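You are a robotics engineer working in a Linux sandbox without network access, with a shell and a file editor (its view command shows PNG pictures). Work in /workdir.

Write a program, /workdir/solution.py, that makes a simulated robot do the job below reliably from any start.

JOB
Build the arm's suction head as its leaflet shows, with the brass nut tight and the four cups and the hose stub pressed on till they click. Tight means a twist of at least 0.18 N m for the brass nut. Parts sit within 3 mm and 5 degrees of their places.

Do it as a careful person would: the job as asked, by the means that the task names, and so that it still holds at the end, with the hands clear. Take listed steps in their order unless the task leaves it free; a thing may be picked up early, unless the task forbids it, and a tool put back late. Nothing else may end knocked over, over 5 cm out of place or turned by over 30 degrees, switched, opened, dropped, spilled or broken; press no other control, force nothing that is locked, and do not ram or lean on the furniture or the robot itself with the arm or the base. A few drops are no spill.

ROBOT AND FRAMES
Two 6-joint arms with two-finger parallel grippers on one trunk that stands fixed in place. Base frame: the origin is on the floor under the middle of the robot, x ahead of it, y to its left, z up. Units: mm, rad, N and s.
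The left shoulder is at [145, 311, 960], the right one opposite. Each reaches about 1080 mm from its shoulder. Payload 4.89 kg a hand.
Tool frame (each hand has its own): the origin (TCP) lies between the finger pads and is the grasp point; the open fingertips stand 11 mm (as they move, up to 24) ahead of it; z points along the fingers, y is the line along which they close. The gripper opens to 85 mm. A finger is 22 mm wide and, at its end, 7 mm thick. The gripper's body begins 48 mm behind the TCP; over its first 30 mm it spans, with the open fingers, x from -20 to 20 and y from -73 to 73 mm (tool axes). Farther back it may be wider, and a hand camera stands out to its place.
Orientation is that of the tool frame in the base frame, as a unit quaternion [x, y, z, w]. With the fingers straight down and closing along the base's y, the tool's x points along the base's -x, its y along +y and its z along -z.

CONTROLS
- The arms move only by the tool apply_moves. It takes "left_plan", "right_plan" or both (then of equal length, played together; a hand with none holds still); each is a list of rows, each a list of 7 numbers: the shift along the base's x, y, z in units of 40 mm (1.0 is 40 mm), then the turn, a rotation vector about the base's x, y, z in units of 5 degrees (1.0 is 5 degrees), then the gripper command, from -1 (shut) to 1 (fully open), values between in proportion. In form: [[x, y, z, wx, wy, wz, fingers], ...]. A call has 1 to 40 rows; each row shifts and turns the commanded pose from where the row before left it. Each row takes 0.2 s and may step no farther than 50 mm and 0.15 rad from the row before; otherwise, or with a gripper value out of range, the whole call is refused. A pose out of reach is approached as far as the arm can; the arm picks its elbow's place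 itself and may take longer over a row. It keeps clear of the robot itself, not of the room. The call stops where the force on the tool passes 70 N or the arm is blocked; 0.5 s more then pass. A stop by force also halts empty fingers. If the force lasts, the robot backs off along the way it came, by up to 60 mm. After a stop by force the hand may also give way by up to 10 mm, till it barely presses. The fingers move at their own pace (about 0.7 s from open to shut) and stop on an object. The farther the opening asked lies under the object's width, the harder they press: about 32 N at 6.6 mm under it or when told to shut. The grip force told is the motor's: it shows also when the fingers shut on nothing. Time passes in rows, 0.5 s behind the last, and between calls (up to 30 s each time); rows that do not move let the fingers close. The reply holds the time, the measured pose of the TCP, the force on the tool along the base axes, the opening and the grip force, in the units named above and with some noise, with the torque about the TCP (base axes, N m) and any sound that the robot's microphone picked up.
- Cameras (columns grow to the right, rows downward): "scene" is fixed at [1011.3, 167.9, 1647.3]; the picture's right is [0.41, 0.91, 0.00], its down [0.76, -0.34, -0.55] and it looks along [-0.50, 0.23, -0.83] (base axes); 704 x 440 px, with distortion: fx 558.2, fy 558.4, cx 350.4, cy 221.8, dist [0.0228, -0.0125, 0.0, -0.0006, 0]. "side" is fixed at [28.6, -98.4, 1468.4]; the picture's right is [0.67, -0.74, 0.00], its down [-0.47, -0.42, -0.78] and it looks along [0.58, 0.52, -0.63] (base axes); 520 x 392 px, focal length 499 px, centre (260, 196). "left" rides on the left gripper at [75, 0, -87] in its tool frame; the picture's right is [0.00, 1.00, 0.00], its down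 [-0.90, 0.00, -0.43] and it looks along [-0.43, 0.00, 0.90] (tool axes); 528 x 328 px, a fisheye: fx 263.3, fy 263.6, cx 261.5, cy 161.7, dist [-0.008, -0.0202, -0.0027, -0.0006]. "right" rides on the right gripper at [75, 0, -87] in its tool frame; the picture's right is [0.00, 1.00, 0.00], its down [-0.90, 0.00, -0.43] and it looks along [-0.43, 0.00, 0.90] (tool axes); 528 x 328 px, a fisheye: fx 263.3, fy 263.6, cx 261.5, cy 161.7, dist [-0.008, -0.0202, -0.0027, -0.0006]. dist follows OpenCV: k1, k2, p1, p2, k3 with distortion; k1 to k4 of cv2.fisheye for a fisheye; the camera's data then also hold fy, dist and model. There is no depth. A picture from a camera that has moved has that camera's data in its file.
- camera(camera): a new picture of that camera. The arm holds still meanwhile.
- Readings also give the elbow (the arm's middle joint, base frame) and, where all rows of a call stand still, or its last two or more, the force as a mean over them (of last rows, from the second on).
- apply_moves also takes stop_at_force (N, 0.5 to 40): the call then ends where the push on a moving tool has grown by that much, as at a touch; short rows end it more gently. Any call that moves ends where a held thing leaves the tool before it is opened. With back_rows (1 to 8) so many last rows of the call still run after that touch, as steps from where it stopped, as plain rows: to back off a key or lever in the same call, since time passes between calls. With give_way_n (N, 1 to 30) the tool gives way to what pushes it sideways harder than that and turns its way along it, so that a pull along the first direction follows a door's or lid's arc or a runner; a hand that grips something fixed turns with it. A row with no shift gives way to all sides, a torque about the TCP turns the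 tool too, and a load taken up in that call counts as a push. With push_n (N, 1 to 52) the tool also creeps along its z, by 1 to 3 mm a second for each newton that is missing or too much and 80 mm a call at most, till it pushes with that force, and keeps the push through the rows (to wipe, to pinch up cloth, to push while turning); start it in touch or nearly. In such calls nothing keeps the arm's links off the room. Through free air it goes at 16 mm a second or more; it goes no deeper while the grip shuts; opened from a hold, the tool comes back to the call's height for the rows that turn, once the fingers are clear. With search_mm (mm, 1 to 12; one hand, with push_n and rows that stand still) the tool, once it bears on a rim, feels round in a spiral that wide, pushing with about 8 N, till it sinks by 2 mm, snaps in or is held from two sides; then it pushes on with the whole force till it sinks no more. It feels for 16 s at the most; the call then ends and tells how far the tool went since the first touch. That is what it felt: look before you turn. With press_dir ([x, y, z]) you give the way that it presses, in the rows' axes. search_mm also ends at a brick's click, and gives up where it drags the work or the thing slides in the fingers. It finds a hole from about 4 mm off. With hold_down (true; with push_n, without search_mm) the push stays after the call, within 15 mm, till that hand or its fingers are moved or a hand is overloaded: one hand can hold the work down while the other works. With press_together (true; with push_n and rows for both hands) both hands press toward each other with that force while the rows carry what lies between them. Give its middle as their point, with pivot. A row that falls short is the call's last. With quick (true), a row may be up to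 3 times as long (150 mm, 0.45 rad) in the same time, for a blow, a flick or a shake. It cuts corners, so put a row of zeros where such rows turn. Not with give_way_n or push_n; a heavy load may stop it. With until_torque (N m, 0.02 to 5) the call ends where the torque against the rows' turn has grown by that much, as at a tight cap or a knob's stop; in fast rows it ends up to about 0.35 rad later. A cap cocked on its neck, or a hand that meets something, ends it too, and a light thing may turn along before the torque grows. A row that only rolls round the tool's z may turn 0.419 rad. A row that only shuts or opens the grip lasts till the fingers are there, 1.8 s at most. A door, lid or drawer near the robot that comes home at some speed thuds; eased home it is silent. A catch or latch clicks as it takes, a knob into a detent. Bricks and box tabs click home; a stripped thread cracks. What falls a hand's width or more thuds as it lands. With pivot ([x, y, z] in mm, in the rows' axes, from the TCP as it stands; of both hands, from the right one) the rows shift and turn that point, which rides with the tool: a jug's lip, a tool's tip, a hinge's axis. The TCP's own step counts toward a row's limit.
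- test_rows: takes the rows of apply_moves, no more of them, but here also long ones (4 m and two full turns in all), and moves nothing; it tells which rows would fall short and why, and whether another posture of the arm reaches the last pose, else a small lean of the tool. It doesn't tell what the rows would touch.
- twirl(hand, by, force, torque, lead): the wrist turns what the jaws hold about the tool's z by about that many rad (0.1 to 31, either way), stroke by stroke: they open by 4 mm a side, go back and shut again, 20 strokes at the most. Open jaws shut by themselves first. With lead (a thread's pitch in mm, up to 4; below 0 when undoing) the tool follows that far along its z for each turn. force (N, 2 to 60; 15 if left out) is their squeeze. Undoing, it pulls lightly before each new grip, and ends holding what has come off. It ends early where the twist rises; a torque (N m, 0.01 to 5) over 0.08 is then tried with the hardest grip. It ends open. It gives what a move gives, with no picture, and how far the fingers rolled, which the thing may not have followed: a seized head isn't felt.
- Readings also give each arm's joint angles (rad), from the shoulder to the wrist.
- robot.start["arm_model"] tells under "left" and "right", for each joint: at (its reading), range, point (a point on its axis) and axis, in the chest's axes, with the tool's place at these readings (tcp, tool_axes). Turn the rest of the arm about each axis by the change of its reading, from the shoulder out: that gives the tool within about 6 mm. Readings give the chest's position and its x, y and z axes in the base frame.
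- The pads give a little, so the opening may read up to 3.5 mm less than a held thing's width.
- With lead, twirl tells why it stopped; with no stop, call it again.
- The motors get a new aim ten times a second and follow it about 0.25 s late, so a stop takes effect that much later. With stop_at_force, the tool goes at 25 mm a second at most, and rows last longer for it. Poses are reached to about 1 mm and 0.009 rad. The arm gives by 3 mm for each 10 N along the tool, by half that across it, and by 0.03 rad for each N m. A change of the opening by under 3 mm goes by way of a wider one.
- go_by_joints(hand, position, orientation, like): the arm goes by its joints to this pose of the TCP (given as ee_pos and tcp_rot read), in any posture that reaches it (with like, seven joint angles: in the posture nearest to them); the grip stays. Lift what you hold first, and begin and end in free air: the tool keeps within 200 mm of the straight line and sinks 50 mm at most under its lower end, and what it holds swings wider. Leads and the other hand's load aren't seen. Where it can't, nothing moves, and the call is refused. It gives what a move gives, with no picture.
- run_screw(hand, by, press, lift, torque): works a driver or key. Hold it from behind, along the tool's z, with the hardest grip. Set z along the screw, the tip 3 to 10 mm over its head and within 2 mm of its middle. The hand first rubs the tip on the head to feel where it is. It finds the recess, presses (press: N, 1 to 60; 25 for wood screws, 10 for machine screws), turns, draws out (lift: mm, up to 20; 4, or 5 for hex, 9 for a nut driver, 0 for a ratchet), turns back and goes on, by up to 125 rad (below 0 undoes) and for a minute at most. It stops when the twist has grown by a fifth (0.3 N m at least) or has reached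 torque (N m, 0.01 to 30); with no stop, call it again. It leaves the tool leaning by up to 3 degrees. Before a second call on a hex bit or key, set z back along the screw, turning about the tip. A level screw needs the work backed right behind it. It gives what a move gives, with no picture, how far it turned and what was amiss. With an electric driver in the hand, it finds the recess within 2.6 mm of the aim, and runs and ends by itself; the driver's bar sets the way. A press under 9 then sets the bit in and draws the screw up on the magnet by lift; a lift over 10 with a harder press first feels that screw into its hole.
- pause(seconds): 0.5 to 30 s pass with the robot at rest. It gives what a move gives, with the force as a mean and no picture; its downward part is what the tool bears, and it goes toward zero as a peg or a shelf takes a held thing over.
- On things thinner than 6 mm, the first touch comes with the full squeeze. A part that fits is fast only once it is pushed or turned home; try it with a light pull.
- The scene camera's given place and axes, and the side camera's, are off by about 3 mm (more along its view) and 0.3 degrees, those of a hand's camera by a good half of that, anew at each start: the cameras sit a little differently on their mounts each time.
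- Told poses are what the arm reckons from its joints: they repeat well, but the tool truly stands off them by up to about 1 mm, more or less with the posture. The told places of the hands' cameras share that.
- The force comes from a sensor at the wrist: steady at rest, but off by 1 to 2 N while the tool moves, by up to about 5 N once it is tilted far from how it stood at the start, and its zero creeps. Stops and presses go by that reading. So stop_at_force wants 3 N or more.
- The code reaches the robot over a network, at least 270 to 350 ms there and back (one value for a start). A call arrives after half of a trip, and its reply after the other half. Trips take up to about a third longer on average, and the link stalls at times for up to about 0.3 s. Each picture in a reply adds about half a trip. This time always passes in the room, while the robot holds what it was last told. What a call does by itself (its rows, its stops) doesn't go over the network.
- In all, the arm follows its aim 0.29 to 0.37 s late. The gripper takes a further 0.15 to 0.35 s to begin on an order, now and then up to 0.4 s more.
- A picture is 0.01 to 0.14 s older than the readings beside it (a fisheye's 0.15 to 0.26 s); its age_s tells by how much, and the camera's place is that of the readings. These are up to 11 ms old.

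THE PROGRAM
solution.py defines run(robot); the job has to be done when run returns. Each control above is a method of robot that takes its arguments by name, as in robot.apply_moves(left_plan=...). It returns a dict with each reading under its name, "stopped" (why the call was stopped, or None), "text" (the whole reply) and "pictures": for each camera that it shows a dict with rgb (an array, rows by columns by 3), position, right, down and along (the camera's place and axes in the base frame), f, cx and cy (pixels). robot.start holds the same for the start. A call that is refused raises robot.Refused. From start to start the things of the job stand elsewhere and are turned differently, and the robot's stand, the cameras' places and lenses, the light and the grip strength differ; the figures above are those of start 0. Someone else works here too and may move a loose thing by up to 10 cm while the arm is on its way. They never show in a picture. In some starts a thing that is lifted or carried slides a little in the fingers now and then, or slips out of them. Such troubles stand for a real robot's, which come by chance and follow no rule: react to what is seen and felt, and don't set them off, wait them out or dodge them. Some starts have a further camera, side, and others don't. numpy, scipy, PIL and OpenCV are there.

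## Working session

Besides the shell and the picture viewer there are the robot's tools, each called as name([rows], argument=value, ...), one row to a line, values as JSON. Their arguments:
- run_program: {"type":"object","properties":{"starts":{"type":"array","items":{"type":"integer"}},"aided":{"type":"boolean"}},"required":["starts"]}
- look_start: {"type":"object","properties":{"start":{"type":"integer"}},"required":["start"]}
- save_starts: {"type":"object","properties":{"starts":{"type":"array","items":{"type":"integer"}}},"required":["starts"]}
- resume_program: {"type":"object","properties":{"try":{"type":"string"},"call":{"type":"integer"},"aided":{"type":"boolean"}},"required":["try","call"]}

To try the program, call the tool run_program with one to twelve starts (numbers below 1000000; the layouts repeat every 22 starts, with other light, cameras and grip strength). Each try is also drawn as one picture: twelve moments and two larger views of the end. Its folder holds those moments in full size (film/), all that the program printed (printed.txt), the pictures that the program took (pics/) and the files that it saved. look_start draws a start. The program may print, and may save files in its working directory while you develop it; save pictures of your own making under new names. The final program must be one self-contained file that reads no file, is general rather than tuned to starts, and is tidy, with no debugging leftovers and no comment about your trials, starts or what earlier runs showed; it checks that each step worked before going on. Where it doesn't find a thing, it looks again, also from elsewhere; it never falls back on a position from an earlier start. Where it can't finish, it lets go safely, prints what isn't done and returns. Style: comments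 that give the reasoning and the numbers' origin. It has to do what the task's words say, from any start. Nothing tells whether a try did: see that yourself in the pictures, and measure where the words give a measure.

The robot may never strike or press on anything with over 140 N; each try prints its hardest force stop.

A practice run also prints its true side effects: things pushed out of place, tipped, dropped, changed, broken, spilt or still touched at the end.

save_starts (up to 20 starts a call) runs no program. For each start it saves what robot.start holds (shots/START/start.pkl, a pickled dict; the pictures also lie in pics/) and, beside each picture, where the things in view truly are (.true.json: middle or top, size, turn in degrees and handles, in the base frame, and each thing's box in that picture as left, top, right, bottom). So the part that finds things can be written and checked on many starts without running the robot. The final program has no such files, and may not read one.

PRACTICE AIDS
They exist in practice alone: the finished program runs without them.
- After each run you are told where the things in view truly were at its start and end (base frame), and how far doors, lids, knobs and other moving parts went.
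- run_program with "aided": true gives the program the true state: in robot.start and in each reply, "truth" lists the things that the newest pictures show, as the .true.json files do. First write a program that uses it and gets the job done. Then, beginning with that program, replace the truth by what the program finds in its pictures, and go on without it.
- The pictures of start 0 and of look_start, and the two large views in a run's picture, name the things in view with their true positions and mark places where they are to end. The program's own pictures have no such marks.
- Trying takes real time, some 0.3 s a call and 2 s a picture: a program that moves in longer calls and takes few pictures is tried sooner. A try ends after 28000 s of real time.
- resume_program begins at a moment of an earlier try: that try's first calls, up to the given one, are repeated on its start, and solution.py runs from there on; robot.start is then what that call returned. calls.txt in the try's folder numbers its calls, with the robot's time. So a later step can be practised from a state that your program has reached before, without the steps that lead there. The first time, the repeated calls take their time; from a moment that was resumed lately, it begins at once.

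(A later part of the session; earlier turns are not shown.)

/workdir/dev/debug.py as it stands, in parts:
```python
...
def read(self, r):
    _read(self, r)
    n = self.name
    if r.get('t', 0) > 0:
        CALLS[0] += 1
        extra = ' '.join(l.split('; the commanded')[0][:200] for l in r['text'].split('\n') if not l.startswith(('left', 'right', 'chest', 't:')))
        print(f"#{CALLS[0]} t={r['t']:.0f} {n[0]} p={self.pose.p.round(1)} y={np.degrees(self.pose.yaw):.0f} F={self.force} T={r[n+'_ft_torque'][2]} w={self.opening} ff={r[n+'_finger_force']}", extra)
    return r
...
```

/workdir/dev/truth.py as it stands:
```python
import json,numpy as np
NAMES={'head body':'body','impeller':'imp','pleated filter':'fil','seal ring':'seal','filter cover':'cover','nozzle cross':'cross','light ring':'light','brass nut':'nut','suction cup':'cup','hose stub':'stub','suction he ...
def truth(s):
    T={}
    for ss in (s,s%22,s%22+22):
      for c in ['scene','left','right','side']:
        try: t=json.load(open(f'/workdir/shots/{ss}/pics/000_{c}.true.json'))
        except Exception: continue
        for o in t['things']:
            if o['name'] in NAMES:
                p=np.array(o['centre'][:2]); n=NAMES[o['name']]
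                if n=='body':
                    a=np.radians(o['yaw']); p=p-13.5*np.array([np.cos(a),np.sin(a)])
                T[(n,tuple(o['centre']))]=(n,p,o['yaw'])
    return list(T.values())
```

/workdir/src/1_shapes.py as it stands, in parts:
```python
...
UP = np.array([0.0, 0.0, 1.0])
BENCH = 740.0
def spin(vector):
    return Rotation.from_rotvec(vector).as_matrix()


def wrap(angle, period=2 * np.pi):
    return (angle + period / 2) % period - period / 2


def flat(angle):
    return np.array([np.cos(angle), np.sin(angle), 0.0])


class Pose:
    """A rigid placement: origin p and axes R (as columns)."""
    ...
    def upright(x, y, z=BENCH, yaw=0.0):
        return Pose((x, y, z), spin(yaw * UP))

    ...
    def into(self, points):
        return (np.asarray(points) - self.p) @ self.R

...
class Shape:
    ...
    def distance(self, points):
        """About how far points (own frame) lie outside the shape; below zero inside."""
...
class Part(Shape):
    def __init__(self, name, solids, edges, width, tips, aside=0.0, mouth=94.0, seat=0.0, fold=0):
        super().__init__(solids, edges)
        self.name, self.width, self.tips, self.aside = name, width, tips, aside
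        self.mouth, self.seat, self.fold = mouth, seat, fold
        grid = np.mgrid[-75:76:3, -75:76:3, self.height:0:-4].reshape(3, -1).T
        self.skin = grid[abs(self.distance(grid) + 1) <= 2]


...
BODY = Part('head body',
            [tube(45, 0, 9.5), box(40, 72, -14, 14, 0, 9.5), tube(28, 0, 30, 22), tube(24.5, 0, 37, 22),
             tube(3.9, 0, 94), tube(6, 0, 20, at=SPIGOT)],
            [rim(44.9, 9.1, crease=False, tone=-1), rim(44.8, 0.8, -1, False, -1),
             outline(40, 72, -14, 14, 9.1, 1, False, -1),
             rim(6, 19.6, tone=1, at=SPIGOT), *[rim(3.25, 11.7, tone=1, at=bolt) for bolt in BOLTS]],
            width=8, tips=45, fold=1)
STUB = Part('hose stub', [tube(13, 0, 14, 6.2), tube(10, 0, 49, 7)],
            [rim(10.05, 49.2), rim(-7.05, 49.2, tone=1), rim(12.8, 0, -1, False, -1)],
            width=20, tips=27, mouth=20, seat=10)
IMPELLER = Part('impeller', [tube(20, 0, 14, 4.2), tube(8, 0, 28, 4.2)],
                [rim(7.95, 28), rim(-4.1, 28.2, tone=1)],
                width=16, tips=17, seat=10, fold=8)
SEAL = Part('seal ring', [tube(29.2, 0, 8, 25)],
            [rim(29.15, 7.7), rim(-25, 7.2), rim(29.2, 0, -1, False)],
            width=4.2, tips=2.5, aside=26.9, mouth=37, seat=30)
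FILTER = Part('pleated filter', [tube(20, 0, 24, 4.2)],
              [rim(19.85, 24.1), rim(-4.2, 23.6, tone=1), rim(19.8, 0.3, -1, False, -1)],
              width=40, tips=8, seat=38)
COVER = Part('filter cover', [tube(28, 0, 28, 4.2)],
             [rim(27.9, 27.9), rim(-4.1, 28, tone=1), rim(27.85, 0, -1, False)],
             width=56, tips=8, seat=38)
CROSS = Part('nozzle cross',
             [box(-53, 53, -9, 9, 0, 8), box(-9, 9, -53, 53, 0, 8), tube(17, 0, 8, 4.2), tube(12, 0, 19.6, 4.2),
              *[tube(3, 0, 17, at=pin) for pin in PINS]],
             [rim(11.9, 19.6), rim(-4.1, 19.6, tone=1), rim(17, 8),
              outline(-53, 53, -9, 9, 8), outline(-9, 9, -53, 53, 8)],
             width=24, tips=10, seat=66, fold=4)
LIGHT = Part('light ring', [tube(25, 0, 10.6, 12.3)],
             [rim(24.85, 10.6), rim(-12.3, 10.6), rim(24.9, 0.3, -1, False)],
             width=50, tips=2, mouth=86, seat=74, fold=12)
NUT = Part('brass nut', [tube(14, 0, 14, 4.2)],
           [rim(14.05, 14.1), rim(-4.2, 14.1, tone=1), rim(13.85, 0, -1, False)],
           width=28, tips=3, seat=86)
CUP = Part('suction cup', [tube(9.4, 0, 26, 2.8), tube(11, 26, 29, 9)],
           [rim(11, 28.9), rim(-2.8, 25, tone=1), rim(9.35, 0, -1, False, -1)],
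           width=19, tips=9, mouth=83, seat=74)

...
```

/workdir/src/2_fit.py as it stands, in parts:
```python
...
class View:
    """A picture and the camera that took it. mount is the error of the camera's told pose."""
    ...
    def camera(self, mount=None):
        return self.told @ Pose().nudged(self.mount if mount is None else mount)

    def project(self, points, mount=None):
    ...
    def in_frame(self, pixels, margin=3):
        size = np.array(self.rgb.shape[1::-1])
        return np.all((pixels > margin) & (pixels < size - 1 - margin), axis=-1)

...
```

```bash
cd /workdir; cat > dev/plan.py <<'E'
import sys,pickle,json,numpy as np,cv2
sys.path.insert(0,'/workdir/dev')
from truth import truth
ims=[]
zs=set()
for s in range(22):
    im=np.full((400,330,3),255,np.uint8)
    P=lambda p:(int((p[0]+100)/4),int((1000-p[1])/5*0+ (1000-p[1])/5))
    P=lambda p:(int((p[0]+150)/5),int((1000-p[1])/5))
    for sy in (420,-420): cv2.circle(im,P((60,sy)),4,(0,0,0),-1); cv2.circle(im,P((60,sy)),885//5,(200,200,200),1)
    for ss in (s,s+22):
        try: st=pickle.load(open(f'shots/{ss}/start.pkl','rb'))
        except: continue
        for a in ('left','right'): cv2.drawMarker(im,P(st[a+'_ee_pos']),(0,0,255),0,8)
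        cv2.drawMarker(im,P(st['pictures']['scene']['position']),(255,0,255),1,8)
        for c in ['scene','left','right','side']:
            try: t=json.load(open(f'shots/{ss}/pics/000_{c}.true.json'))
            except: continue
            for o in t['things']:
                if o['name']=='brass nut': zs.add(o['centre'][2])
                if 'leaflet' in o['name']:
                    a=np.radians(o['yaw']); c0=np.array(o['centre'][:2]); u=np.array([np.cos(a),np.sin(a)]); v=np.array([-u[1],u[0]])
                    cv2.polylines(im,[np.array([P(c0+i*o['size'][0]/2*u+j*o['size'][1]/2*v) for i,j in((1,1),(1,-1),(-1,-1),(-1,1))])],True,(255,0,0),1)
                else: cv2.circle(im,P(o['centre']),2,(160,160,160),-1)
    for n,p,y in truth(s):
        if n!='leaf': cv2.circle(im,P(p),9 if n=='body' else 4,(0,0,0) if n=='body' else (0,140,0),-1)
    cv2.putText(im,str(s),(5,20),0,0.7,(0,0,0),2); cv2.rectangle(im,(0,0),(329,399),(0,0,0),1)
    ims.append(im[:,:290])
print(zs)
ims+= [ims[0]*0]*2
cv2.imwrite('dev/a.png',np.vstack([np.hstack(ims[i:i+6]) for i in range(0,24,6)]))
E
python dev/plan.py; python -c "
import json;t=json.load(open('/workdir/shots/1/pics/000_scene.true.json'));print([(o['name'],o['size']) for o in t['things']])"
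```

```text
{747.0}
[('head body', [117.0, 90.0, 94.0]), ('impeller', [42.0, 42.0, 28.0]), ('pleated filter', [40.0, 40.0, 24.0]), ('seal ring', [59.0, 59.0, 8.0]), ('filter cover', [56.0, 56.0, 28.0]), ('nozzle cross', [106.0, 106.0, 20.0]), ('light ring', [50.0, 50.0, 11.0]), ('brass nut', [29.0, 29.0, 14.0]), ('suction cup', [21.0, 21.0, 29.0]), ('suction cup', [21.0, 21.0, 29.0]), ('suction cup', [21.0, 21.0, 29.0]), ('suction cup', [21.0, 21.0, 29.0]), ('hose stub', [26.0, 26.0, 49.0]), ('suction head leaflet', [420.0, 193.0, 265.0])]
```

View /workdir/dev/a.png

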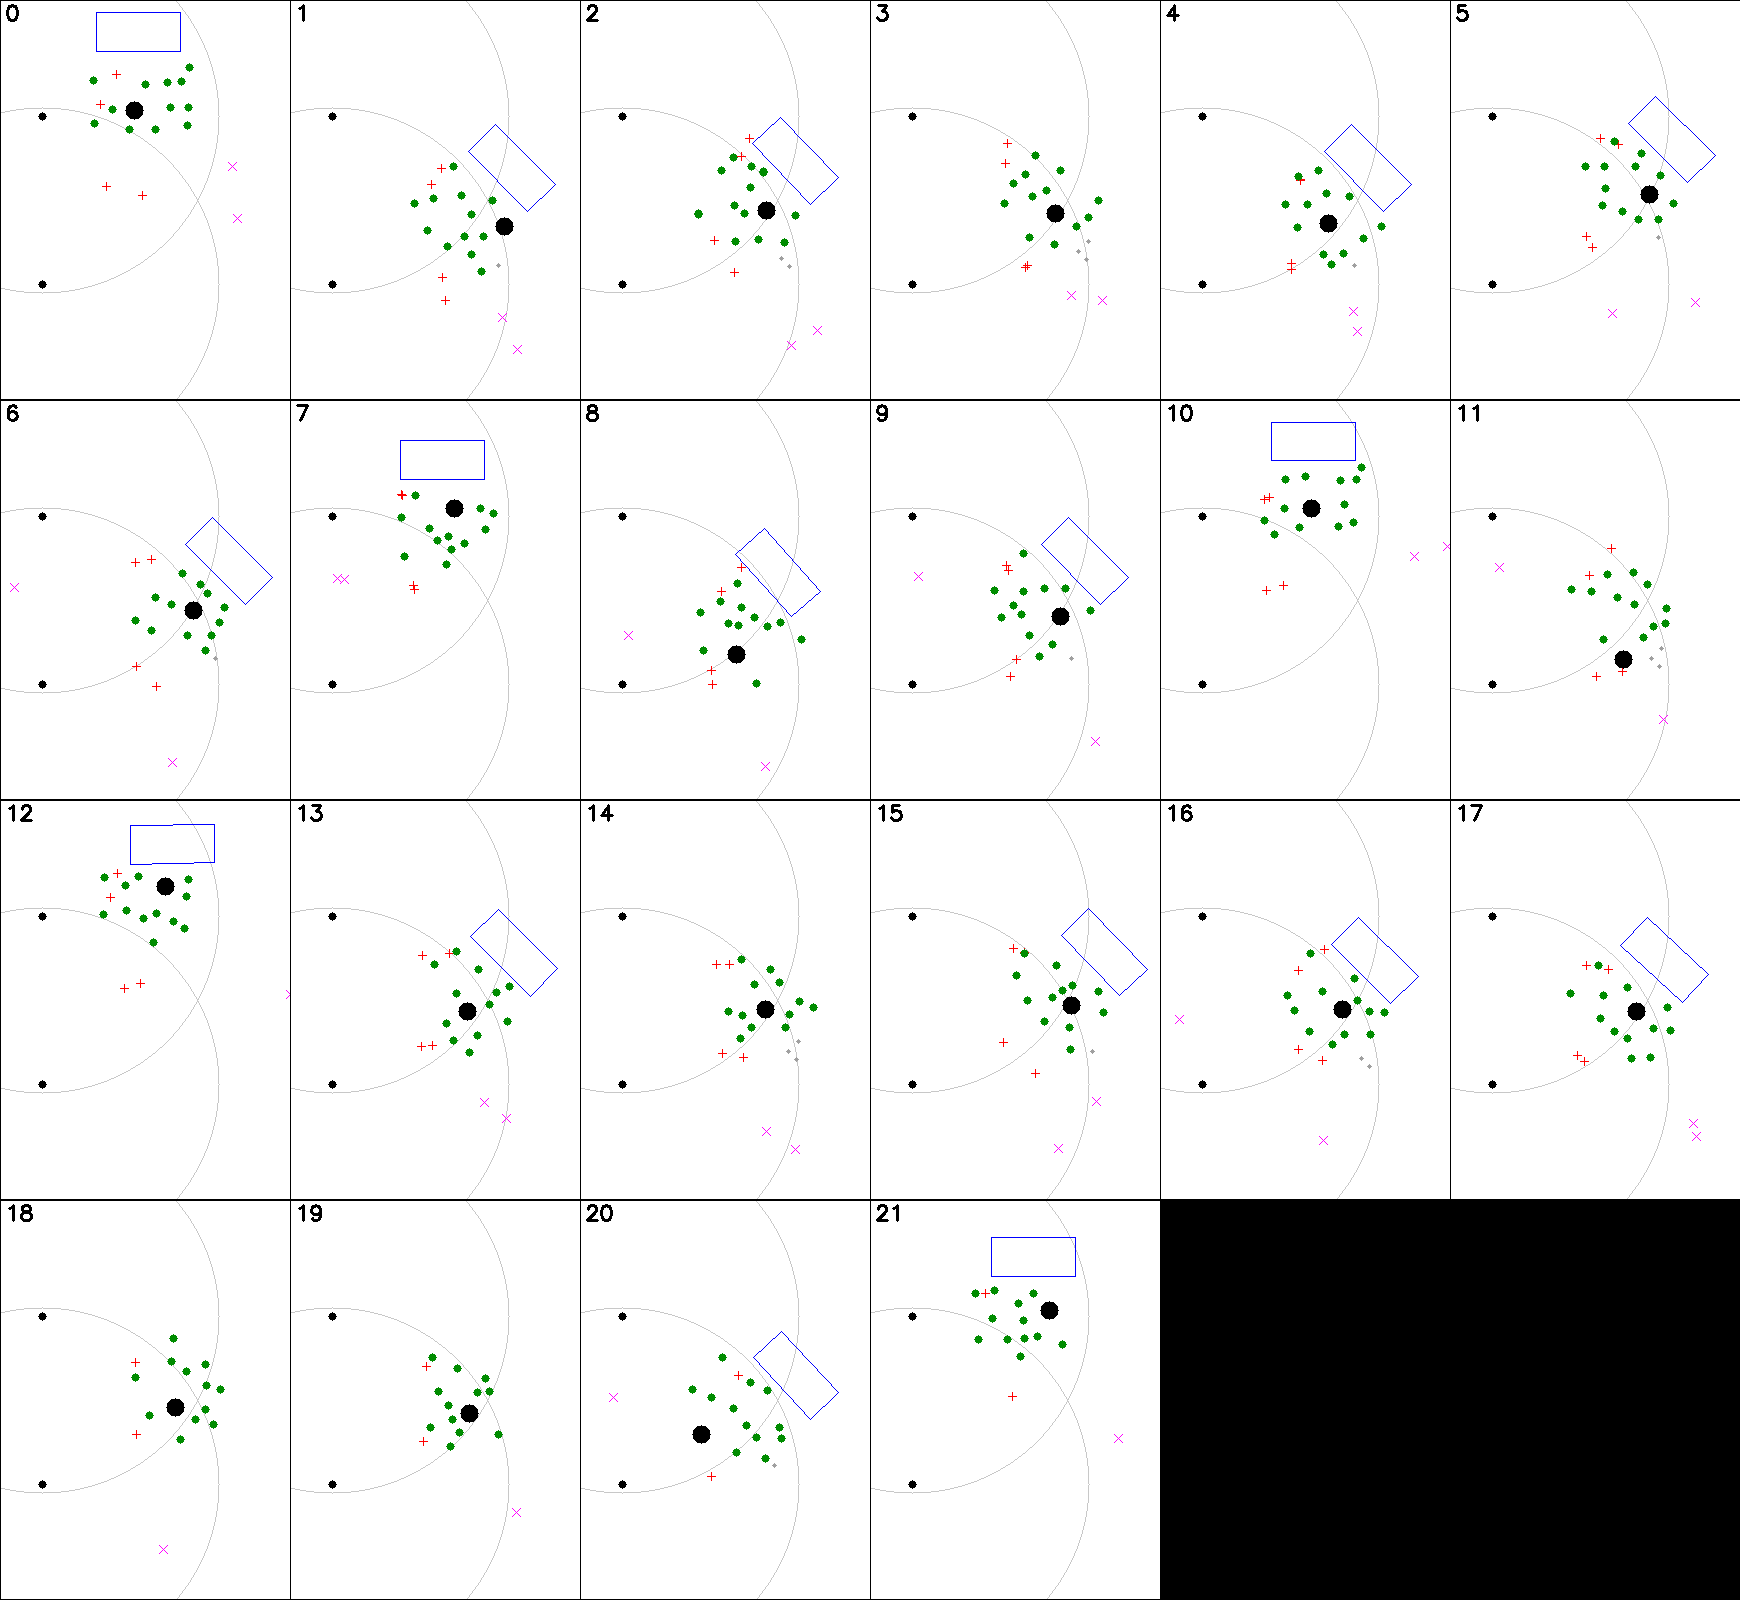

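```bash
cd /workdir; cat > dev/col.py <<'E'
import sys,pickle,numpy as np,cv2
sys.path.insert(0,'/workdir/dev')
from truth import truth
exec(open('/workdir/src/1_shapes.py').read()+open('/workdir/src/2_fit.py').read())
spec={'body':(36,9),'imp':(13,14),'fil':(13,24),'seal':(27,6),'cover':(18,28),'cross':(8,19),'light':(22.5,10),'nut':(9,14),'cup':(5,22),'stub':(8.5,47)}
R={}
for s in range(40):
    st=pickle.load(open(f'shots/{s}/start.pkl','rb')); T=[t for t in truth(s) if t[0]!='leaf']
    for cam,pic in st['pictures'].items():
        v=View(pic)
        def samp(P):
            px=v.project(P); ok=v.in_frame(px)&(v.camera().into(P)[:,2]>0)
            if not ok.all(): return None
            return cv2.remap(v.rgb,px[None,:,0].astype('f'),px[None,:,1].astype('f'),cv2.INTER_LINEAR)[0]
        ring=np.array([flat(a) for a in np.linspace(0,6.28,24)])
        for n,p,y in T:
            r,z=spec[n]
            a=samp(np.array([*p,740+z])+r*ring); b=samp(np.array([*p,740])+(r+32)*ring)
            if a is None or b is None: continue
            a=np.median(a,0);b=np.median(b,0)
            R.setdefault((n,cam=='scene'),[]).append(np.log((a+4)/(b+4)))
            R.setdefault(('bench',cam=='scene'),[]).append(np.log(b+4))
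for k,v in sorted(R.items()):
    v=np.array(v); f=np.c_[v.mean(1),v[:,0]-v[:,1],v[:,2]-v[:,1]]
    print(k,len(v),'L,R-G,B-G',*[np.percentile(f[:,i],[3,20,50,80,97]).round(2) for i in range(3)])
ims=[pickle.load(open(f'shots/{s}/start.pkl','rb'))['pictures']['scene']['rgb'][:,:,::-1] for s in (2,6,8,11,14,18,20,25,33)]
cv2.imwrite('dev/a.png',np.vstack([np.hstack(ims[i:i+3]) for i in (0,3,6)]))
E
python dev/col.py
```

```text
('bench', False) 1592 L,R-G,B-G [3.7  4.58 4.75 4.87 5.  ] [0.09 0.14 0.17 0.19 0.22] [-0.38 -0.35 -0.32 -0.28 -0.17]
('bench', True) 540 L,R-G,B-G [4.44 4.64 4.77 4.88 5.02] [0.08 0.15 0.19 0.21 0.24] [-0.39 -0.36 -0.33 -0.3  -0.26]
('body', False) 125 L,R-G,B-G [-1.79 -1.71 -1.59 -1.29 -0.47] [-0.12 -0.09 -0.06 -0.03  0.03] [-0.01  0.11  0.17  0.21  0.23]
('body', True) 42 L,R-G,B-G [-1.81 -1.76 -1.72 -1.67 -1.57] [-0.13 -0.09 -0.08 -0.05 -0.02] [0.13 0.16 0.19 0.22 0.26]
('cover', False) 118 L,R-G,B-G [-0.13 -0.05 -0.01  0.03  0.1 ] [-0.14 -0.13 -0.12 -0.11 -0.05] [0.1  0.16 0.19 0.22 0.24]
('cover', True) 40 L,R-G,B-G [-0.06 -0.05 -0.01  0.02  0.05] [-0.14 -0.13 -0.12 -0.11 -0.09] [0.08 0.16 0.19 0.22 0.23]
('cross', False) 129 L,R-G,B-G [-0.07  0.09  0.21  0.33  0.47] [-0.12 -0.1  -0.08 -0.06 -0.03] [0.07 0.13 0.16 0.19 0.22]
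('cross', True) 44 L,R-G,B-G [-0.1   0.01  0.1   0.2   0.3 ] [-0.11 -0.09 -0.07 -0.04 -0.02] [0.03 0.09 0.15 0.18 0.2 ]
('cup', False) 493 L,R-G,B-G [-0.97 -0.78 -0.65 -0.52 -0.08] [-1.08 -1.01 -0.92 -0.78 -0.01] [0.01 0.14 0.18 0.21 0.23]
('cup', True) 166 L,R-G,B-G [-0.89 -0.74 -0.64 -0.52 -0.34] [-1.08 -1.03 -0.96 -0.87 -0.57] [0.07 0.17 0.2  0.22 0.24]
('fil', False) 132 L,R-G,B-G [-0.28 -0.16 -0.1  -0.05  0.04] [-0.12 -0.12 -0.1  -0.07 -0.  ] [-0.01  0.15  0.19  0.21  0.24]
('fil', True) 44 L,R-G,B-G [-0.24 -0.17 -0.12 -0.06 -0.01] [-0.13 -0.12 -0.11 -0.1  -0.08] [0.14 0.18 0.21 0.23 0.24]
('imp', False) 115 L,R-G,B-G [-0.91 -0.71 -0.55 -0.44 -0.24] [0.02 0.07 0.11 0.13 0.15] [-0.94 -0.75 -0.61 -0.45 -0.07]
('imp', True) 40 L,R-G,B-G [-0.79 -0.71 -0.55 -0.41 -0.26] [0.04 0.07 0.11 0.13 0.14] [-0.9  -0.74 -0.62 -0.46 -0.3 ]
('light', False) 120 L,R-G,B-G [-0.65 -0.46 -0.24 -0.14  0.  ] [-0.29 -0.2  -0.14 -0.09  0.01] [0.   0.48 0.63 0.81 1.01]
('light', True) 40 L,R-G,B-G [-0.66 -0.55 -0.42 -0.27 -0.1 ] [-0.38 -0.25 -0.19 -0.14 -0.08] [0.35 0.58 0.85 0.98 1.05]
('nut', False) 120 L,R-G,B-G [-0.79 -0.52 -0.41 -0.25 -0.01] [-0.01  0.1   0.13  0.16  0.21] [-0.65 -0.54 -0.48 -0.38  0.01]
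('nut', True) 40 L,R-G,B-G [-0.69 -0.63 -0.51 -0.37 -0.31] [0.05 0.12 0.16 0.18 0.21] [-0.65 -0.58 -0.55 -0.46 -0.32]
('seal', False) 114 L,R-G,B-G [-0.96 -0.55 -0.38 -0.28 -0.18] [0.11 0.27 0.37 0.46 0.65] [-0.47 -0.27 -0.19 -0.13 -0.05]
('seal', True) 42 L,R-G,B-G [-0.93 -0.6  -0.42 -0.27 -0.14] [0.09 0.2  0.31 0.43 0.57] [-0.45 -0.27 -0.16 -0.07 -0.02]
('stub', False) 126 L,R-G,B-G [-0.41 -0.14  0.02  0.11  0.23] [-0.11 -0.09 -0.06 -0.02  0.01] [-0.02  0.03  0.11  0.16  0.19]
('stub', True) 42 L,R-G,B-G [-0.24 -0.11 -0.01  0.13  0.19] [-0.12 -0.08 -0.05 -0.01  0.02] [-0.02  0.03  0.11  0.16  0.19]
```

View /workdir/dev/a.png

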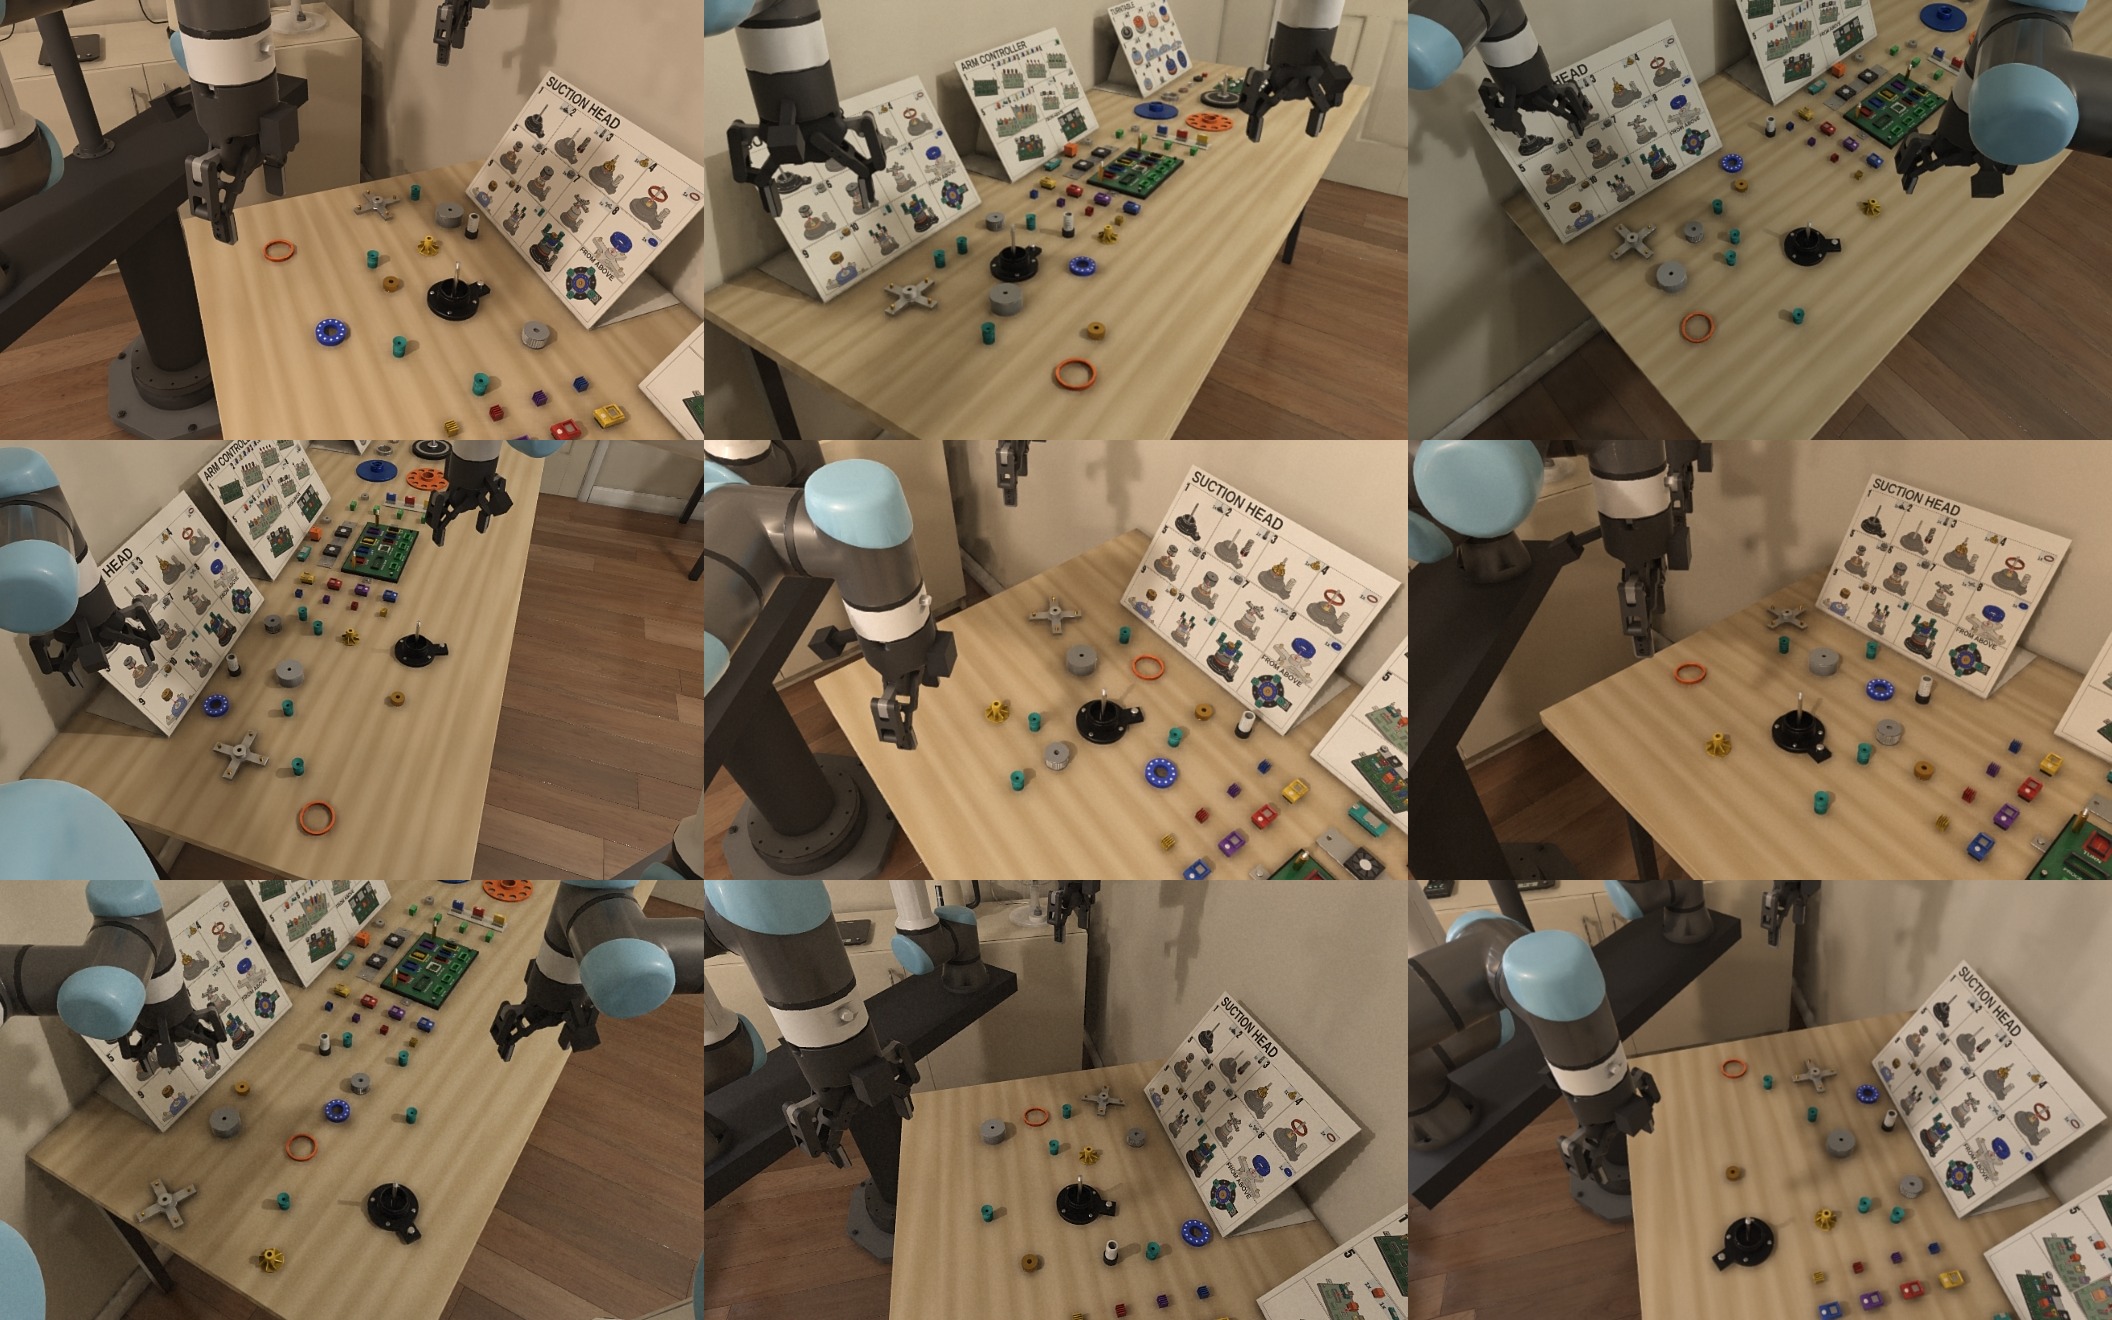

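```bash
cd /workdir; python - <<'E'
s=open('src/1_shapes.py').read()
s=s.replace("def __init__(self, name, solids, edges, width, tips, aside=0.0, mouth=94.0, seat=0.0, fold=0):","def __init__(self, name, solids, edges, paint, width, tips, aside=0.0, mouth=94.0, seat=0.0, fold=0):")
s=s.replace("self.name, self.width, self.tips, self.aside = name, width, tips, aside","self.name, self.paint, self.width, self.tips, self.aside = name, paint, width, tips, aside")
for old,paint in [("width=8, tips=45","{5: 'black', 25: 'black'}"),("width=20, tips=27","{6: 'black', 42: 'grey'}"),("width=16, tips=17","{5: 'yellow', 22: 'yellow'}"),
 ("width=4.2, tips=2.5","{4: 'orange'}"),("width=40, tips=8","{5: 'grey', 22: 'grey'}"),("width=56, tips=8","{5: 'grey', 26: 'grey'}"),("width=24, tips=10","{5: 'grey'}"),
 ("width=50, tips=2,","{5: 'blue'}"),("width=28, tips=3","{5: 'yellow', 13: 'yellow'}"),("width=19, tips=9","{5: 'teal', 22: 'teal'}")]:
    assert old in s
    s=s.replace(old,f"{paint}, "+old)
s=s.replace("width=28, tips=3","width=28, tips=6")
open('src/1_shapes.py','w').write(s)
E
cat > src/3_find.py <<'E'


CELL = 2.0
GRID = np.stack(np.meshgrid(np.arange(150, 1150, CELL), np.arange(-850, 850, CELL), indexing='ij'), -1)


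def ramp(values, nothing, full):
    return np.clip((values - nothing) / (full - nothing), 0, 1)


class Survey:
    """Sorts a picture's pixels by colour, and lays them out on level planes over the bench."""

    def __init__(self, view):
        self.view, self.lookups = view, {}
        logs = np.log(cv2.GaussianBlur(view.rgb, (0, 0), 0.6) + 4)
        tones = np.dstack([logs.mean(axis=2), logs[..., 0] - logs[..., 1], logs[..., 2] - logs[..., 1]])
        counts, reds, blues = np.histogram2d(*tones[tones[..., 0] > 4][:, 1:].T, (26, 30), [(0.02, 0.28), (-0.48, -0.18)])
        counts = cv2.GaussianBlur(counts, (0, 0), 1.5)
        i, j = np.nonzero((counts >= cv2.dilate(counts, np.ones((5, 5)))) & (counts >= 0.15 * counts.max()))
        wood = np.array([reds[i[j.argmin()]], blues[j.min()]]) + 0.005
        bare = np.float32(np.all(abs(tones[..., 1:] - wood) < 0.05, axis=2) & (tones[..., 0] > 3.8))[..., None]
        local = cv2.blur(np.dstack([tones * bare, bare]), (81, 81)) + 0.02 * np.array([4.7, *wood, 1])
        light, red, blue = np.moveaxis(tones - local[..., :3] / local[..., 3:], 2, 0)
        lit = ramp(light, -1.3, -0.9)
        self.colours = {
            'bench': lit * ramp(abs(red), 0.1, 0.06) * ramp(blue, 0.11, 0.07) * ramp(blue, -0.22, -0.14),
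            'black': 1 - lit,
            'grey': lit * ramp(blue, 0.05, 0.12) * ramp(blue, 0.42, 0.32) * ramp(red, -0.35, -0.22) * ramp(red, 0.04, -0.02),
            'teal': ramp(red, -0.3, -0.6),
            'blue': ramp(blue, 0.3, 0.5) * ramp(red, -0.7, -0.5),
            'yellow': ramp(blue, -0.15, -0.35) * ramp(red, 0.36, 0.26),
            'orange': lit * ramp(red, 0.1, 0.28)}

    def plane(self, image, height):
        if height not in self.lookups:
            pixels = self.view.project(np.dstack([GRID, np.full(GRID.shape[:2], BENCH + height)]))
            self.lookups[height] = np.float32(pixels)
        return cv2.remap(np.float32(image), self.lookups[height], None, cv2.INTER_LINEAR)

    def candidates(self, part, count=6):
        """Things that look like the part standing on the bench, as (score, pose), the best first."""
        around = np.maximum(*[self.plane(self.colours['bench'], height) for height in (0, part.height)])
        slices = [(self.plane(self.colours[colour], height), height) for height, colour in part.paint.items()]
        patch = np.stack(np.mgrid[-40:41, -40:41, 0:1], -1)[:, :, 0] * CELL
        best, yaws = np.zeros(GRID.shape[:2]), np.zeros(GRID.shape[:2])
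        for yaw in np.arange(0, 2 * np.pi / part.fold, np.radians(10)) if part in (BODY, CROSS) else [0]:
            points = patch @ spin(yaw * UP)
            score = 1.0
            for plane, height in slices:
                inside = np.float32(part.distance(points + height * UP) < -0.5)
                score = score * cv2.filter2D(plane, -1, inside / inside.sum()).clip(0) ** (1 / len(slices))
            border = np.float32(abs(part.distance(points + 4 * UP) - 6) < 2)
            score = score * cv2.filter2D(around, -1, border / border.sum())
            yaws[score > best] = yaw
            best = np.maximum(best, score)
        found = []
        for _ in range(count):
            at = np.unravel_index(best.argmax(), best.shape)
            found.append((best[at], Pose.upright(*GRID[at], yaw=yaws[at])))
            best[np.linalg.norm(GRID - GRID[at], axis=2) < 30] = 0
        return found
E
cat > dev/tfind.py <<'E'
import sys,pickle,time,numpy as np,cv2
sys.path.insert(0,'/workdir/dev')
from truth import truth
exec(''.join(open('/workdir/src/'+f).read() for f in ('1_shapes.py','2_fit.py','3_find.py')))
PART=dict(body=BODY,imp=IMPELLER,fil=FILTER,seal=SEAL,cover=COVER,cross=CROSS,light=LIGHT,nut=NUT,cup=CUP,stub=STUB)
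R={}
cam=sys.argv[1]
t0=time.time()
for s in range(40):
    st=pickle.load(open(f'shots/{s}/start.pkl','rb')); T=[t for t in truth(s) if t[0]!='leaf']
    if cam not in st['pictures']: continue
    S=Survey(View(st['pictures'][cam]))
    for n,part in PART.items():
        C=S.candidates(part,7); mine=[t for t in T if t[0]==n]
        good=[];bad=[]
        for sc,pose in C:
            d=min(np.linalg.norm(pose.p[:2]-t[1]) for t in mine)
            if d<14:
                good.append((sc,d))
                if n in('body','cross'): R.setdefault(n+'yaw',[]).append((np.degrees(wrap(pose.yaw-np.radians(mine[0][2]),2*np.pi/part.fold)),0,0))
            else: bad.append((sc,[t[0] for t in T if np.linalg.norm(pose.p[:2]-t[1])<40],pose.p[:2]))
        need=4 if n=='cup' else 1
        g=good[need-1][0] if len(good)>=need else 0
        R.setdefault(n,[]).append((g,bad[0][0],max([x[1] for x in good],default=0)))
        if g<bad[0][0]+0.08 and cam=='scene': print(s,n,round(g,2),round(bad[0][0],2),bad[0][1:])
for n,v in R.items():
    v=np.array(v); print(n,*[np.percentile(v[:,i],[0,10,50,90,100]).round(2) for i in range(3)])
print(time.time()-t0)
E
python dev/tfind.py scene
```

```text
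1 body 0.26 0.19 (['body'], array([ 930., -164.]))
1 imp 0.28 0.21 ([], array([1074., -218.]))
1 fil 0 0.62 ([], array([ 304., -370.]))
1 cover 0 0.6 ([], array([ 150., -416.]))
1 cross 0 0.48 ([], array([ 262., -348.]))
1 light 0 0.09 ([], array([ 972., -302.]))
1 cup 0 0.05 ([], array([1022.,   26.]))
1 stub 0.23 0.19 ([], array([920., -92.]))
2 cross 0.62 0.6 (['cover'], array([716., 194.]))
3 fil 0.94 0.94 ([], array([1148.,  -68.]))
3 stub 0.48 0.43 ([], array([226., 772.]))
6 imp 0.93 0.9 ([], array([1128., -182.]))
7 stub 0.62 0.72 ([], array([782., 118.]))
8 body 0 0.28 ([], array([294., 182.]))
8 imp 0.05 0.08 (['nut'], array([ 774., -138.]))
8 fil 0 0.21 ([], array([782., 266.]))
8 cover 0 0.19 ([], array([782., 256.]))
8 cross 0 0.15 ([], array([820., 252.]))
8 light 0 0.04 ([], array([918., -12.]))
8 cup 0 0.09 ([], array([1006., -458.]))
8 stub 0 0.25 ([], array([384., 148.]))
10 stub 0.51 0.48 (['body'], array([576., 470.]))
12 body 0.03 0.05 ([], array([712., 542.]))
12 fil 0 0.43 ([], array([816.,  18.]))
12 seal 0 0.76 (['seal'], array([378., 416.]))
12 cover 0 0.4 ([], array([814.,  14.]))
12 cross 0 0.43 ([], array([ 634., -130.]))
12 light 0 0.12 ([], array([964., 464.]))
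12 nut 0 0.4 (['imp'], array([494., 434.]))
12 cup 0.05 0.09 ([], array([1056.,  520.]))
12 stub 0 0.05 ([], array([210.,  58.]))
14 fil 0.98 0.93 ([], array([1148.,  -62.]))
14 stub 0.56 0.48 (['body'], array([780., -12.]))
16 stub 0.7 0.62 ([], array([1148., -578.]))
18 cross 0.65 0.58 (['cover'], array([778., 156.]))
20 fil 0 0.92 (['fil'], array([ 748., -194.]))
20 cup 0 0.93 (['cup'], array([ 788., -298.]))
22 cross 0.57 0.67 ([], array([150., 440.]))
23 fil 0.96 0.89 ([], array([1148., -132.]))
24 cross 0.67 0.62 (['cover'], array([698., 190.]))
25 fil 0.96 0.88 ([], array([1148.,  -58.]))
29 stub 0.66 0.78 ([], array([836., 164.]))
30 cover 0 0.98 (['cover'], array([536.,   0.]))
30 cross 0 0.74 (['cross'], array([624.,  92.]))
32 cross 0.63 0.6 ([], array([150., 326.]))
34 cross 0 0.61 ([], array([150., 308.]))
35 fil 0.98 0.94 ([], array([1148.,  -60.]))
36 cover 0.93 0.87 ([], array([1148.,  -62.]))
36 cross 0.58 0.6 ([], array([1148.,  -62.]))
37 nut 0.96 0.92 ([], array([1148., -156.]))
37 stub 0 0.66 (['stub'], array([ 844., -152.]))
39 body 0.18 0.15 (['body'], array([756., -60.]))
39 fil 0 0.46 ([], array([ 150., -426.]))
39 cover 0 0.57 ([], array([ 150., -426.]))
39 cross 0 0.48 ([], array([ 150., -454.]))
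39 light 0 0.03 ([], array([1008., -212.]))
39 nut 0.32 0.28 (['imp'], array([452.,  30.]))
39 cup 0 0.06 ([], array([882., 218.]))
39 stub 0 0.08 ([], array([ 472., -344.]))
bodyyaw [-174.    -7.    -2.    28.4  115. ] [0. 0. 0. 0. 0.] [0. 0. 0. 0. 0.]
body [0.   0.75 0.92 0.93 0.97] [0.05 0.66 0.78 0.82 0.84] [ 0.    3.07  5.78  9.23 13.45]
imp [0.05 0.88 0.99 0.99 0.99] [0.08 0.69 0.77 0.83 0.9 ] [ 1.    2.15  5.96 10.   13.  ]
fil [0.   0.   0.97 0.99 0.99] [0.21 0.67 0.78 0.89 0.94] [ 0.    0.    5.05  8.97 13.04]
seal [0.   0.63 0.81 0.89 0.91] [0.05 0.19 0.24 0.28 0.76] [ 0.    2.83  5.92 10.82 13.  ]
cover [0.   0.   0.97 0.99 0.99] [0.19 0.61 0.67 0.79 0.98] [ 0.    0.    5.05 10.34 12.04]
crossyaw [-5. -5. -2.  2.  5.] [0. 0. 0. 0. 0.] [0. 0. 0. 0. 0.]
cross [0.   0.   0.7  0.79 0.82] [0.15 0.5  0.55 0.62 0.74] [ 0.    0.    5.96  9.54 13.04]
light [0.   0.61 0.8  0.88 0.9 ] [0.03 0.23 0.3  0.39 0.5 ] [ 0.    0.9   4.74  9.32 11.18]
nut [0.   0.86 0.95 0.97 0.98] [0.09 0.57 0.73 0.79 0.92] [ 0.    1.9   5.1   8.64 11.4 ]
cup [0.   0.04 0.9  0.95 0.96] [0.05 0.07 0.28 0.69 0.93] [ 0.    3.16  7.67 13.   13.6 ]
stub [0.   0.21 0.64 0.74 0.79] [0.05 0.36 0.48 0.55 0.78] [ 0.    0.9   4.79 10.   13.34]
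151.10880756378174
```

```bash
cd /workdir; cat > dev/hist.py <<'E'
import sys,pickle,numpy as np,cv2
sys.path.insert(0,'/workdir/dev')
from truth import truth
exec(''.join(open('/workdir/src/'+f).read() for f in ('1_shapes.py','2_fit.py','3_find.py')))
for s in range(40):
  st=pickle.load(open(f'shots/{s}/start.pkl','rb')); T=[t for t in truth(s) if t[0]!='leaf']
  for cam in ('scene',):
    v=View(st['pictures'][cam])
    logs = np.log(cv2.GaussianBlur(v.rgb, (0, 0), 0.6) + 4)
    tones = np.dstack([logs.mean(axis=2), logs[..., 0] - logs[..., 1], logs[..., 2] - logs[..., 1]])
    counts, reds, blues = np.histogram2d(*tones[tones[..., 0] > 4][:, 1:].T, (46, 50), [(-0.02, 0.44), (-0.55, -0.05)])
    counts = cv2.GaussianBlur(counts, (0, 0), 1.5)
    i, j = np.nonzero((counts >= cv2.dilate(counts, np.ones((5, 5)))) & (counts >= 0.1 * counts.max()))
    P=np.array([[*(t[1]+40*flat(a)[:2]),740] for t in T for a in range(6)]); px=v.project(P); px=px[v.in_frame(px)].astype(int)
    print(s,np.median(tones[px[:,1],px[:,0]],0).round(2),[(round(reds[a],2),round(blues[b],2),int(counts[a,b])) for a,b in zip(i,j)])
E
python dev/hist.py | sed 's/np.float64//g'
```

```text
0 [ 4.76  0.2  -0.3 ] [((0.11), (-0.13), 1863), ((0.2), (-0.31), 2673), ((0.31), (-0.3), 603)]
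1 [ 4.63  0.16 -0.34] [((0.06), (-0.15), 1663), ((0.08), (-0.2), 1699), ((0.1), (-0.24), 1112), ((0.15), (-0.34), 2282), ((0.27), (-0.36), 501)]
2 [ 4.84  0.22 -0.35] [((0.12), (-0.15), 1396), ((0.14), (-0.2), 2553), ((0.21), (-0.33), 2628), ((0.34), (-0.36), 413)]
3 [ 4.68  0.19 -0.36] [((0.08), (-0.14), 1673), ((0.1), (-0.2), 2947), ((0.17), (-0.33), 2075), ((0.28), (-0.33), 338)]
4 [ 4.74  0.21 -0.36] [((0.13), (-0.21), 2931), ((0.21), (-0.36), 2857), ((0.32), (-0.37), 420)]
5 [ 4.7   0.18 -0.37] [((0.07), (-0.16), 1866), ((0.1), (-0.21), 1827), ((0.17), (-0.35), 2946), ((0.29), (-0.36), 444)]
6 [ 4.72  0.16 -0.31] [((0.05), (-0.13), 1601), ((0.08), (-0.18), 2209), ((0.15), (-0.31), 2660), ((0.29), (-0.36), 939)]
7 [ 4.79  0.21 -0.31] [((0.11), (-0.13), 1542), ((0.13), (-0.17), 1265), ((0.21), (-0.32), 3595), ((0.29), (-0.27), 478)]
8 [ 4.59  0.14 -0.31] [((0.05), (-0.16), 1799), ((0.13), (-0.31), 2807), ((0.23), (-0.29), 702), ((0.26), (-0.33), 653)]
9 [ 4.66  0.19 -0.33] [((0.09), (-0.16), 1668), ((0.11), (-0.2), 1866), ((0.18), (-0.34), 2485), ((0.31), (-0.36), 387)]
10 [ 4.75  0.19 -0.33] [((0.08), (-0.13), 1911), ((0.11), (-0.18), 2193), ((0.18), (-0.32), 2471), ((0.31), (-0.32), 864)]
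11 [ 4.66  0.2  -0.34] [((0.11), (-0.18), 1800), ((0.18), (-0.33), 2661), ((0.26), (-0.28), 913), ((0.3), (-0.33), 745)]
12 [ 5.15  0.08 -0.26] [((0.0), (-0.11), 3967), ((0.07), (-0.25), 2017)]
13 [ 4.7   0.19 -0.34] [((0.09), (-0.15), 1917), ((0.11), (-0.2), 1556), ((0.18), (-0.34), 2915), ((0.3), (-0.34), 484)]
14 [ 4.91  0.22 -0.34] [((0.1), (-0.13), 2037), ((0.13), (-0.19), 1977), ((0.2), (-0.33), 2575)]
15 [ 4.61  0.19 -0.37] [((0.1), (-0.2), 3480), ((0.18), (-0.35), 2415), ((0.29), (-0.34), 463)]
16 [ 4.69  0.21 -0.35] [((0.12), (-0.21), 2645), ((0.19), (-0.35), 3192)]
17 [ 4.76  0.19 -0.33] [((0.09), (-0.15), 1401), ((0.12), (-0.2), 1406), ((0.14), (-0.24), 1285), ((0.19), (-0.34), 2681), ((0.32), (-0.36), 500)]
18 [ 4.73  0.23 -0.37] [((0.14), (-0.19), 1639), ((0.16), (-0.23), 2188), ((0.23), (-0.38), 2908)]
19 [ 4.63  0.17 -0.37] [((0.07), (-0.18), 1585), ((0.09), (-0.23), 2974), ((0.16), (-0.36), 2398), ((0.28), (-0.36), 506)]
20 [ 4.73  0.17 -0.32] [((0.07), (-0.14), 969), ((0.1), (-0.19), 1032), ((0.16), (-0.32), 2453), ((0.27), (-0.3), 623), ((0.29), (-0.33), 611)]
21 [ 4.69  0.2  -0.31] [((0.1), (-0.14), 2055), ((0.13), (-0.19), 2095), ((0.2), (-0.33), 2657)]
22 [ 4.89  0.14 -0.3 ] [((0.04), (-0.12), 1807), ((0.07), (-0.18), 2269), ((0.13), (-0.3), 2817)]
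23 [ 4.78  0.17 -0.29] [((0.09), (-0.15), 2494), ((0.16), (-0.29), 2640), ((0.26), (-0.27), 636)]
24 [ 4.84  0.18 -0.33] [((0.09), (-0.16), 1815), ((0.11), (-0.2), 2287), ((0.17), (-0.32), 2925), ((0.3), (-0.35), 701)]
25 [ 4.66  0.2  -0.32] [((0.12), (-0.19), 3491), ((0.19), (-0.32), 1932), ((0.31), (-0.32), 377)]
26 [ 4.89  0.11 -0.3 ] [((0.01), (-0.11), 2373), ((0.03), (-0.15), 2429), ((0.1), (-0.29), 3246), ((0.21), (-0.28), 535)]
27 [ 4.57  0.16 -0.33] [((0.05), (-0.13), 2048), ((0.07), (-0.17), 2682), ((0.15), (-0.33), 2633)]
28 [ 4.76  0.19 -0.34] [((0.1), (-0.16), 1646), ((0.12), (-0.21), 1964), ((0.18), (-0.33), 2506)]
29 [ 4.69  0.18 -0.35] [((0.07), (-0.15), 1266), ((0.1), (-0.2), 1360), ((0.18), (-0.35), 3314), ((0.27), (-0.32), 584)]
30 [ 4.68  0.24 -0.35] [((0.13), (-0.15), 1449), ((0.16), (-0.2), 2309), ((0.23), (-0.35), 3213), ((0.35), (-0.37), 488)]
31 [ 4.73  0.13 -0.29] [((0.06), (-0.15), 1262), ((0.12), (-0.28), 2872), ((0.2), (-0.22), 877), ((0.25), (-0.28), 862)]
32 [ 4.65  0.22 -0.33] [((0.12), (-0.14), 1777), ((0.15), (-0.21), 1697), ((0.21), (-0.33), 2534), ((0.35), (-0.36), 543)]
33 [ 4.65  0.21 -0.32] [((0.08), (-0.11), 1747), ((0.11), (-0.16), 2094), ((0.19), (-0.3), 2468), ((0.29), (-0.29), 522)]
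34 [ 4.91  0.14 -0.3 ] [((0.05), (-0.12), 2430), ((0.07), (-0.18), 2643), ((0.14), (-0.31), 2358)]
35 [ 4.69  0.16 -0.26] [((0.07), (-0.11), 2960), ((0.15), (-0.26), 2607), ((0.25), (-0.25), 412)]
36 [ 4.83  0.18 -0.31] [((0.07), (-0.12), 1554), ((0.1), (-0.18), 2810), ((0.16), (-0.3), 2086)]
37 [ 4.7   0.18 -0.33] [((0.1), (-0.19), 2338), ((0.17), (-0.33), 3038)]
38 [ 4.71  0.22 -0.34] [((0.12), (-0.16), 2018), ((0.14), (-0.2), 2889), ((0.21), (-0.34), 2988)]
39 [ 4.7   0.07 -0.27] [((-0.02), (-0.1), 2173), ((0.01), (-0.15), 3214), ((0.07), (-0.28), 2212), ((0.19), (-0.29), 508)]
```

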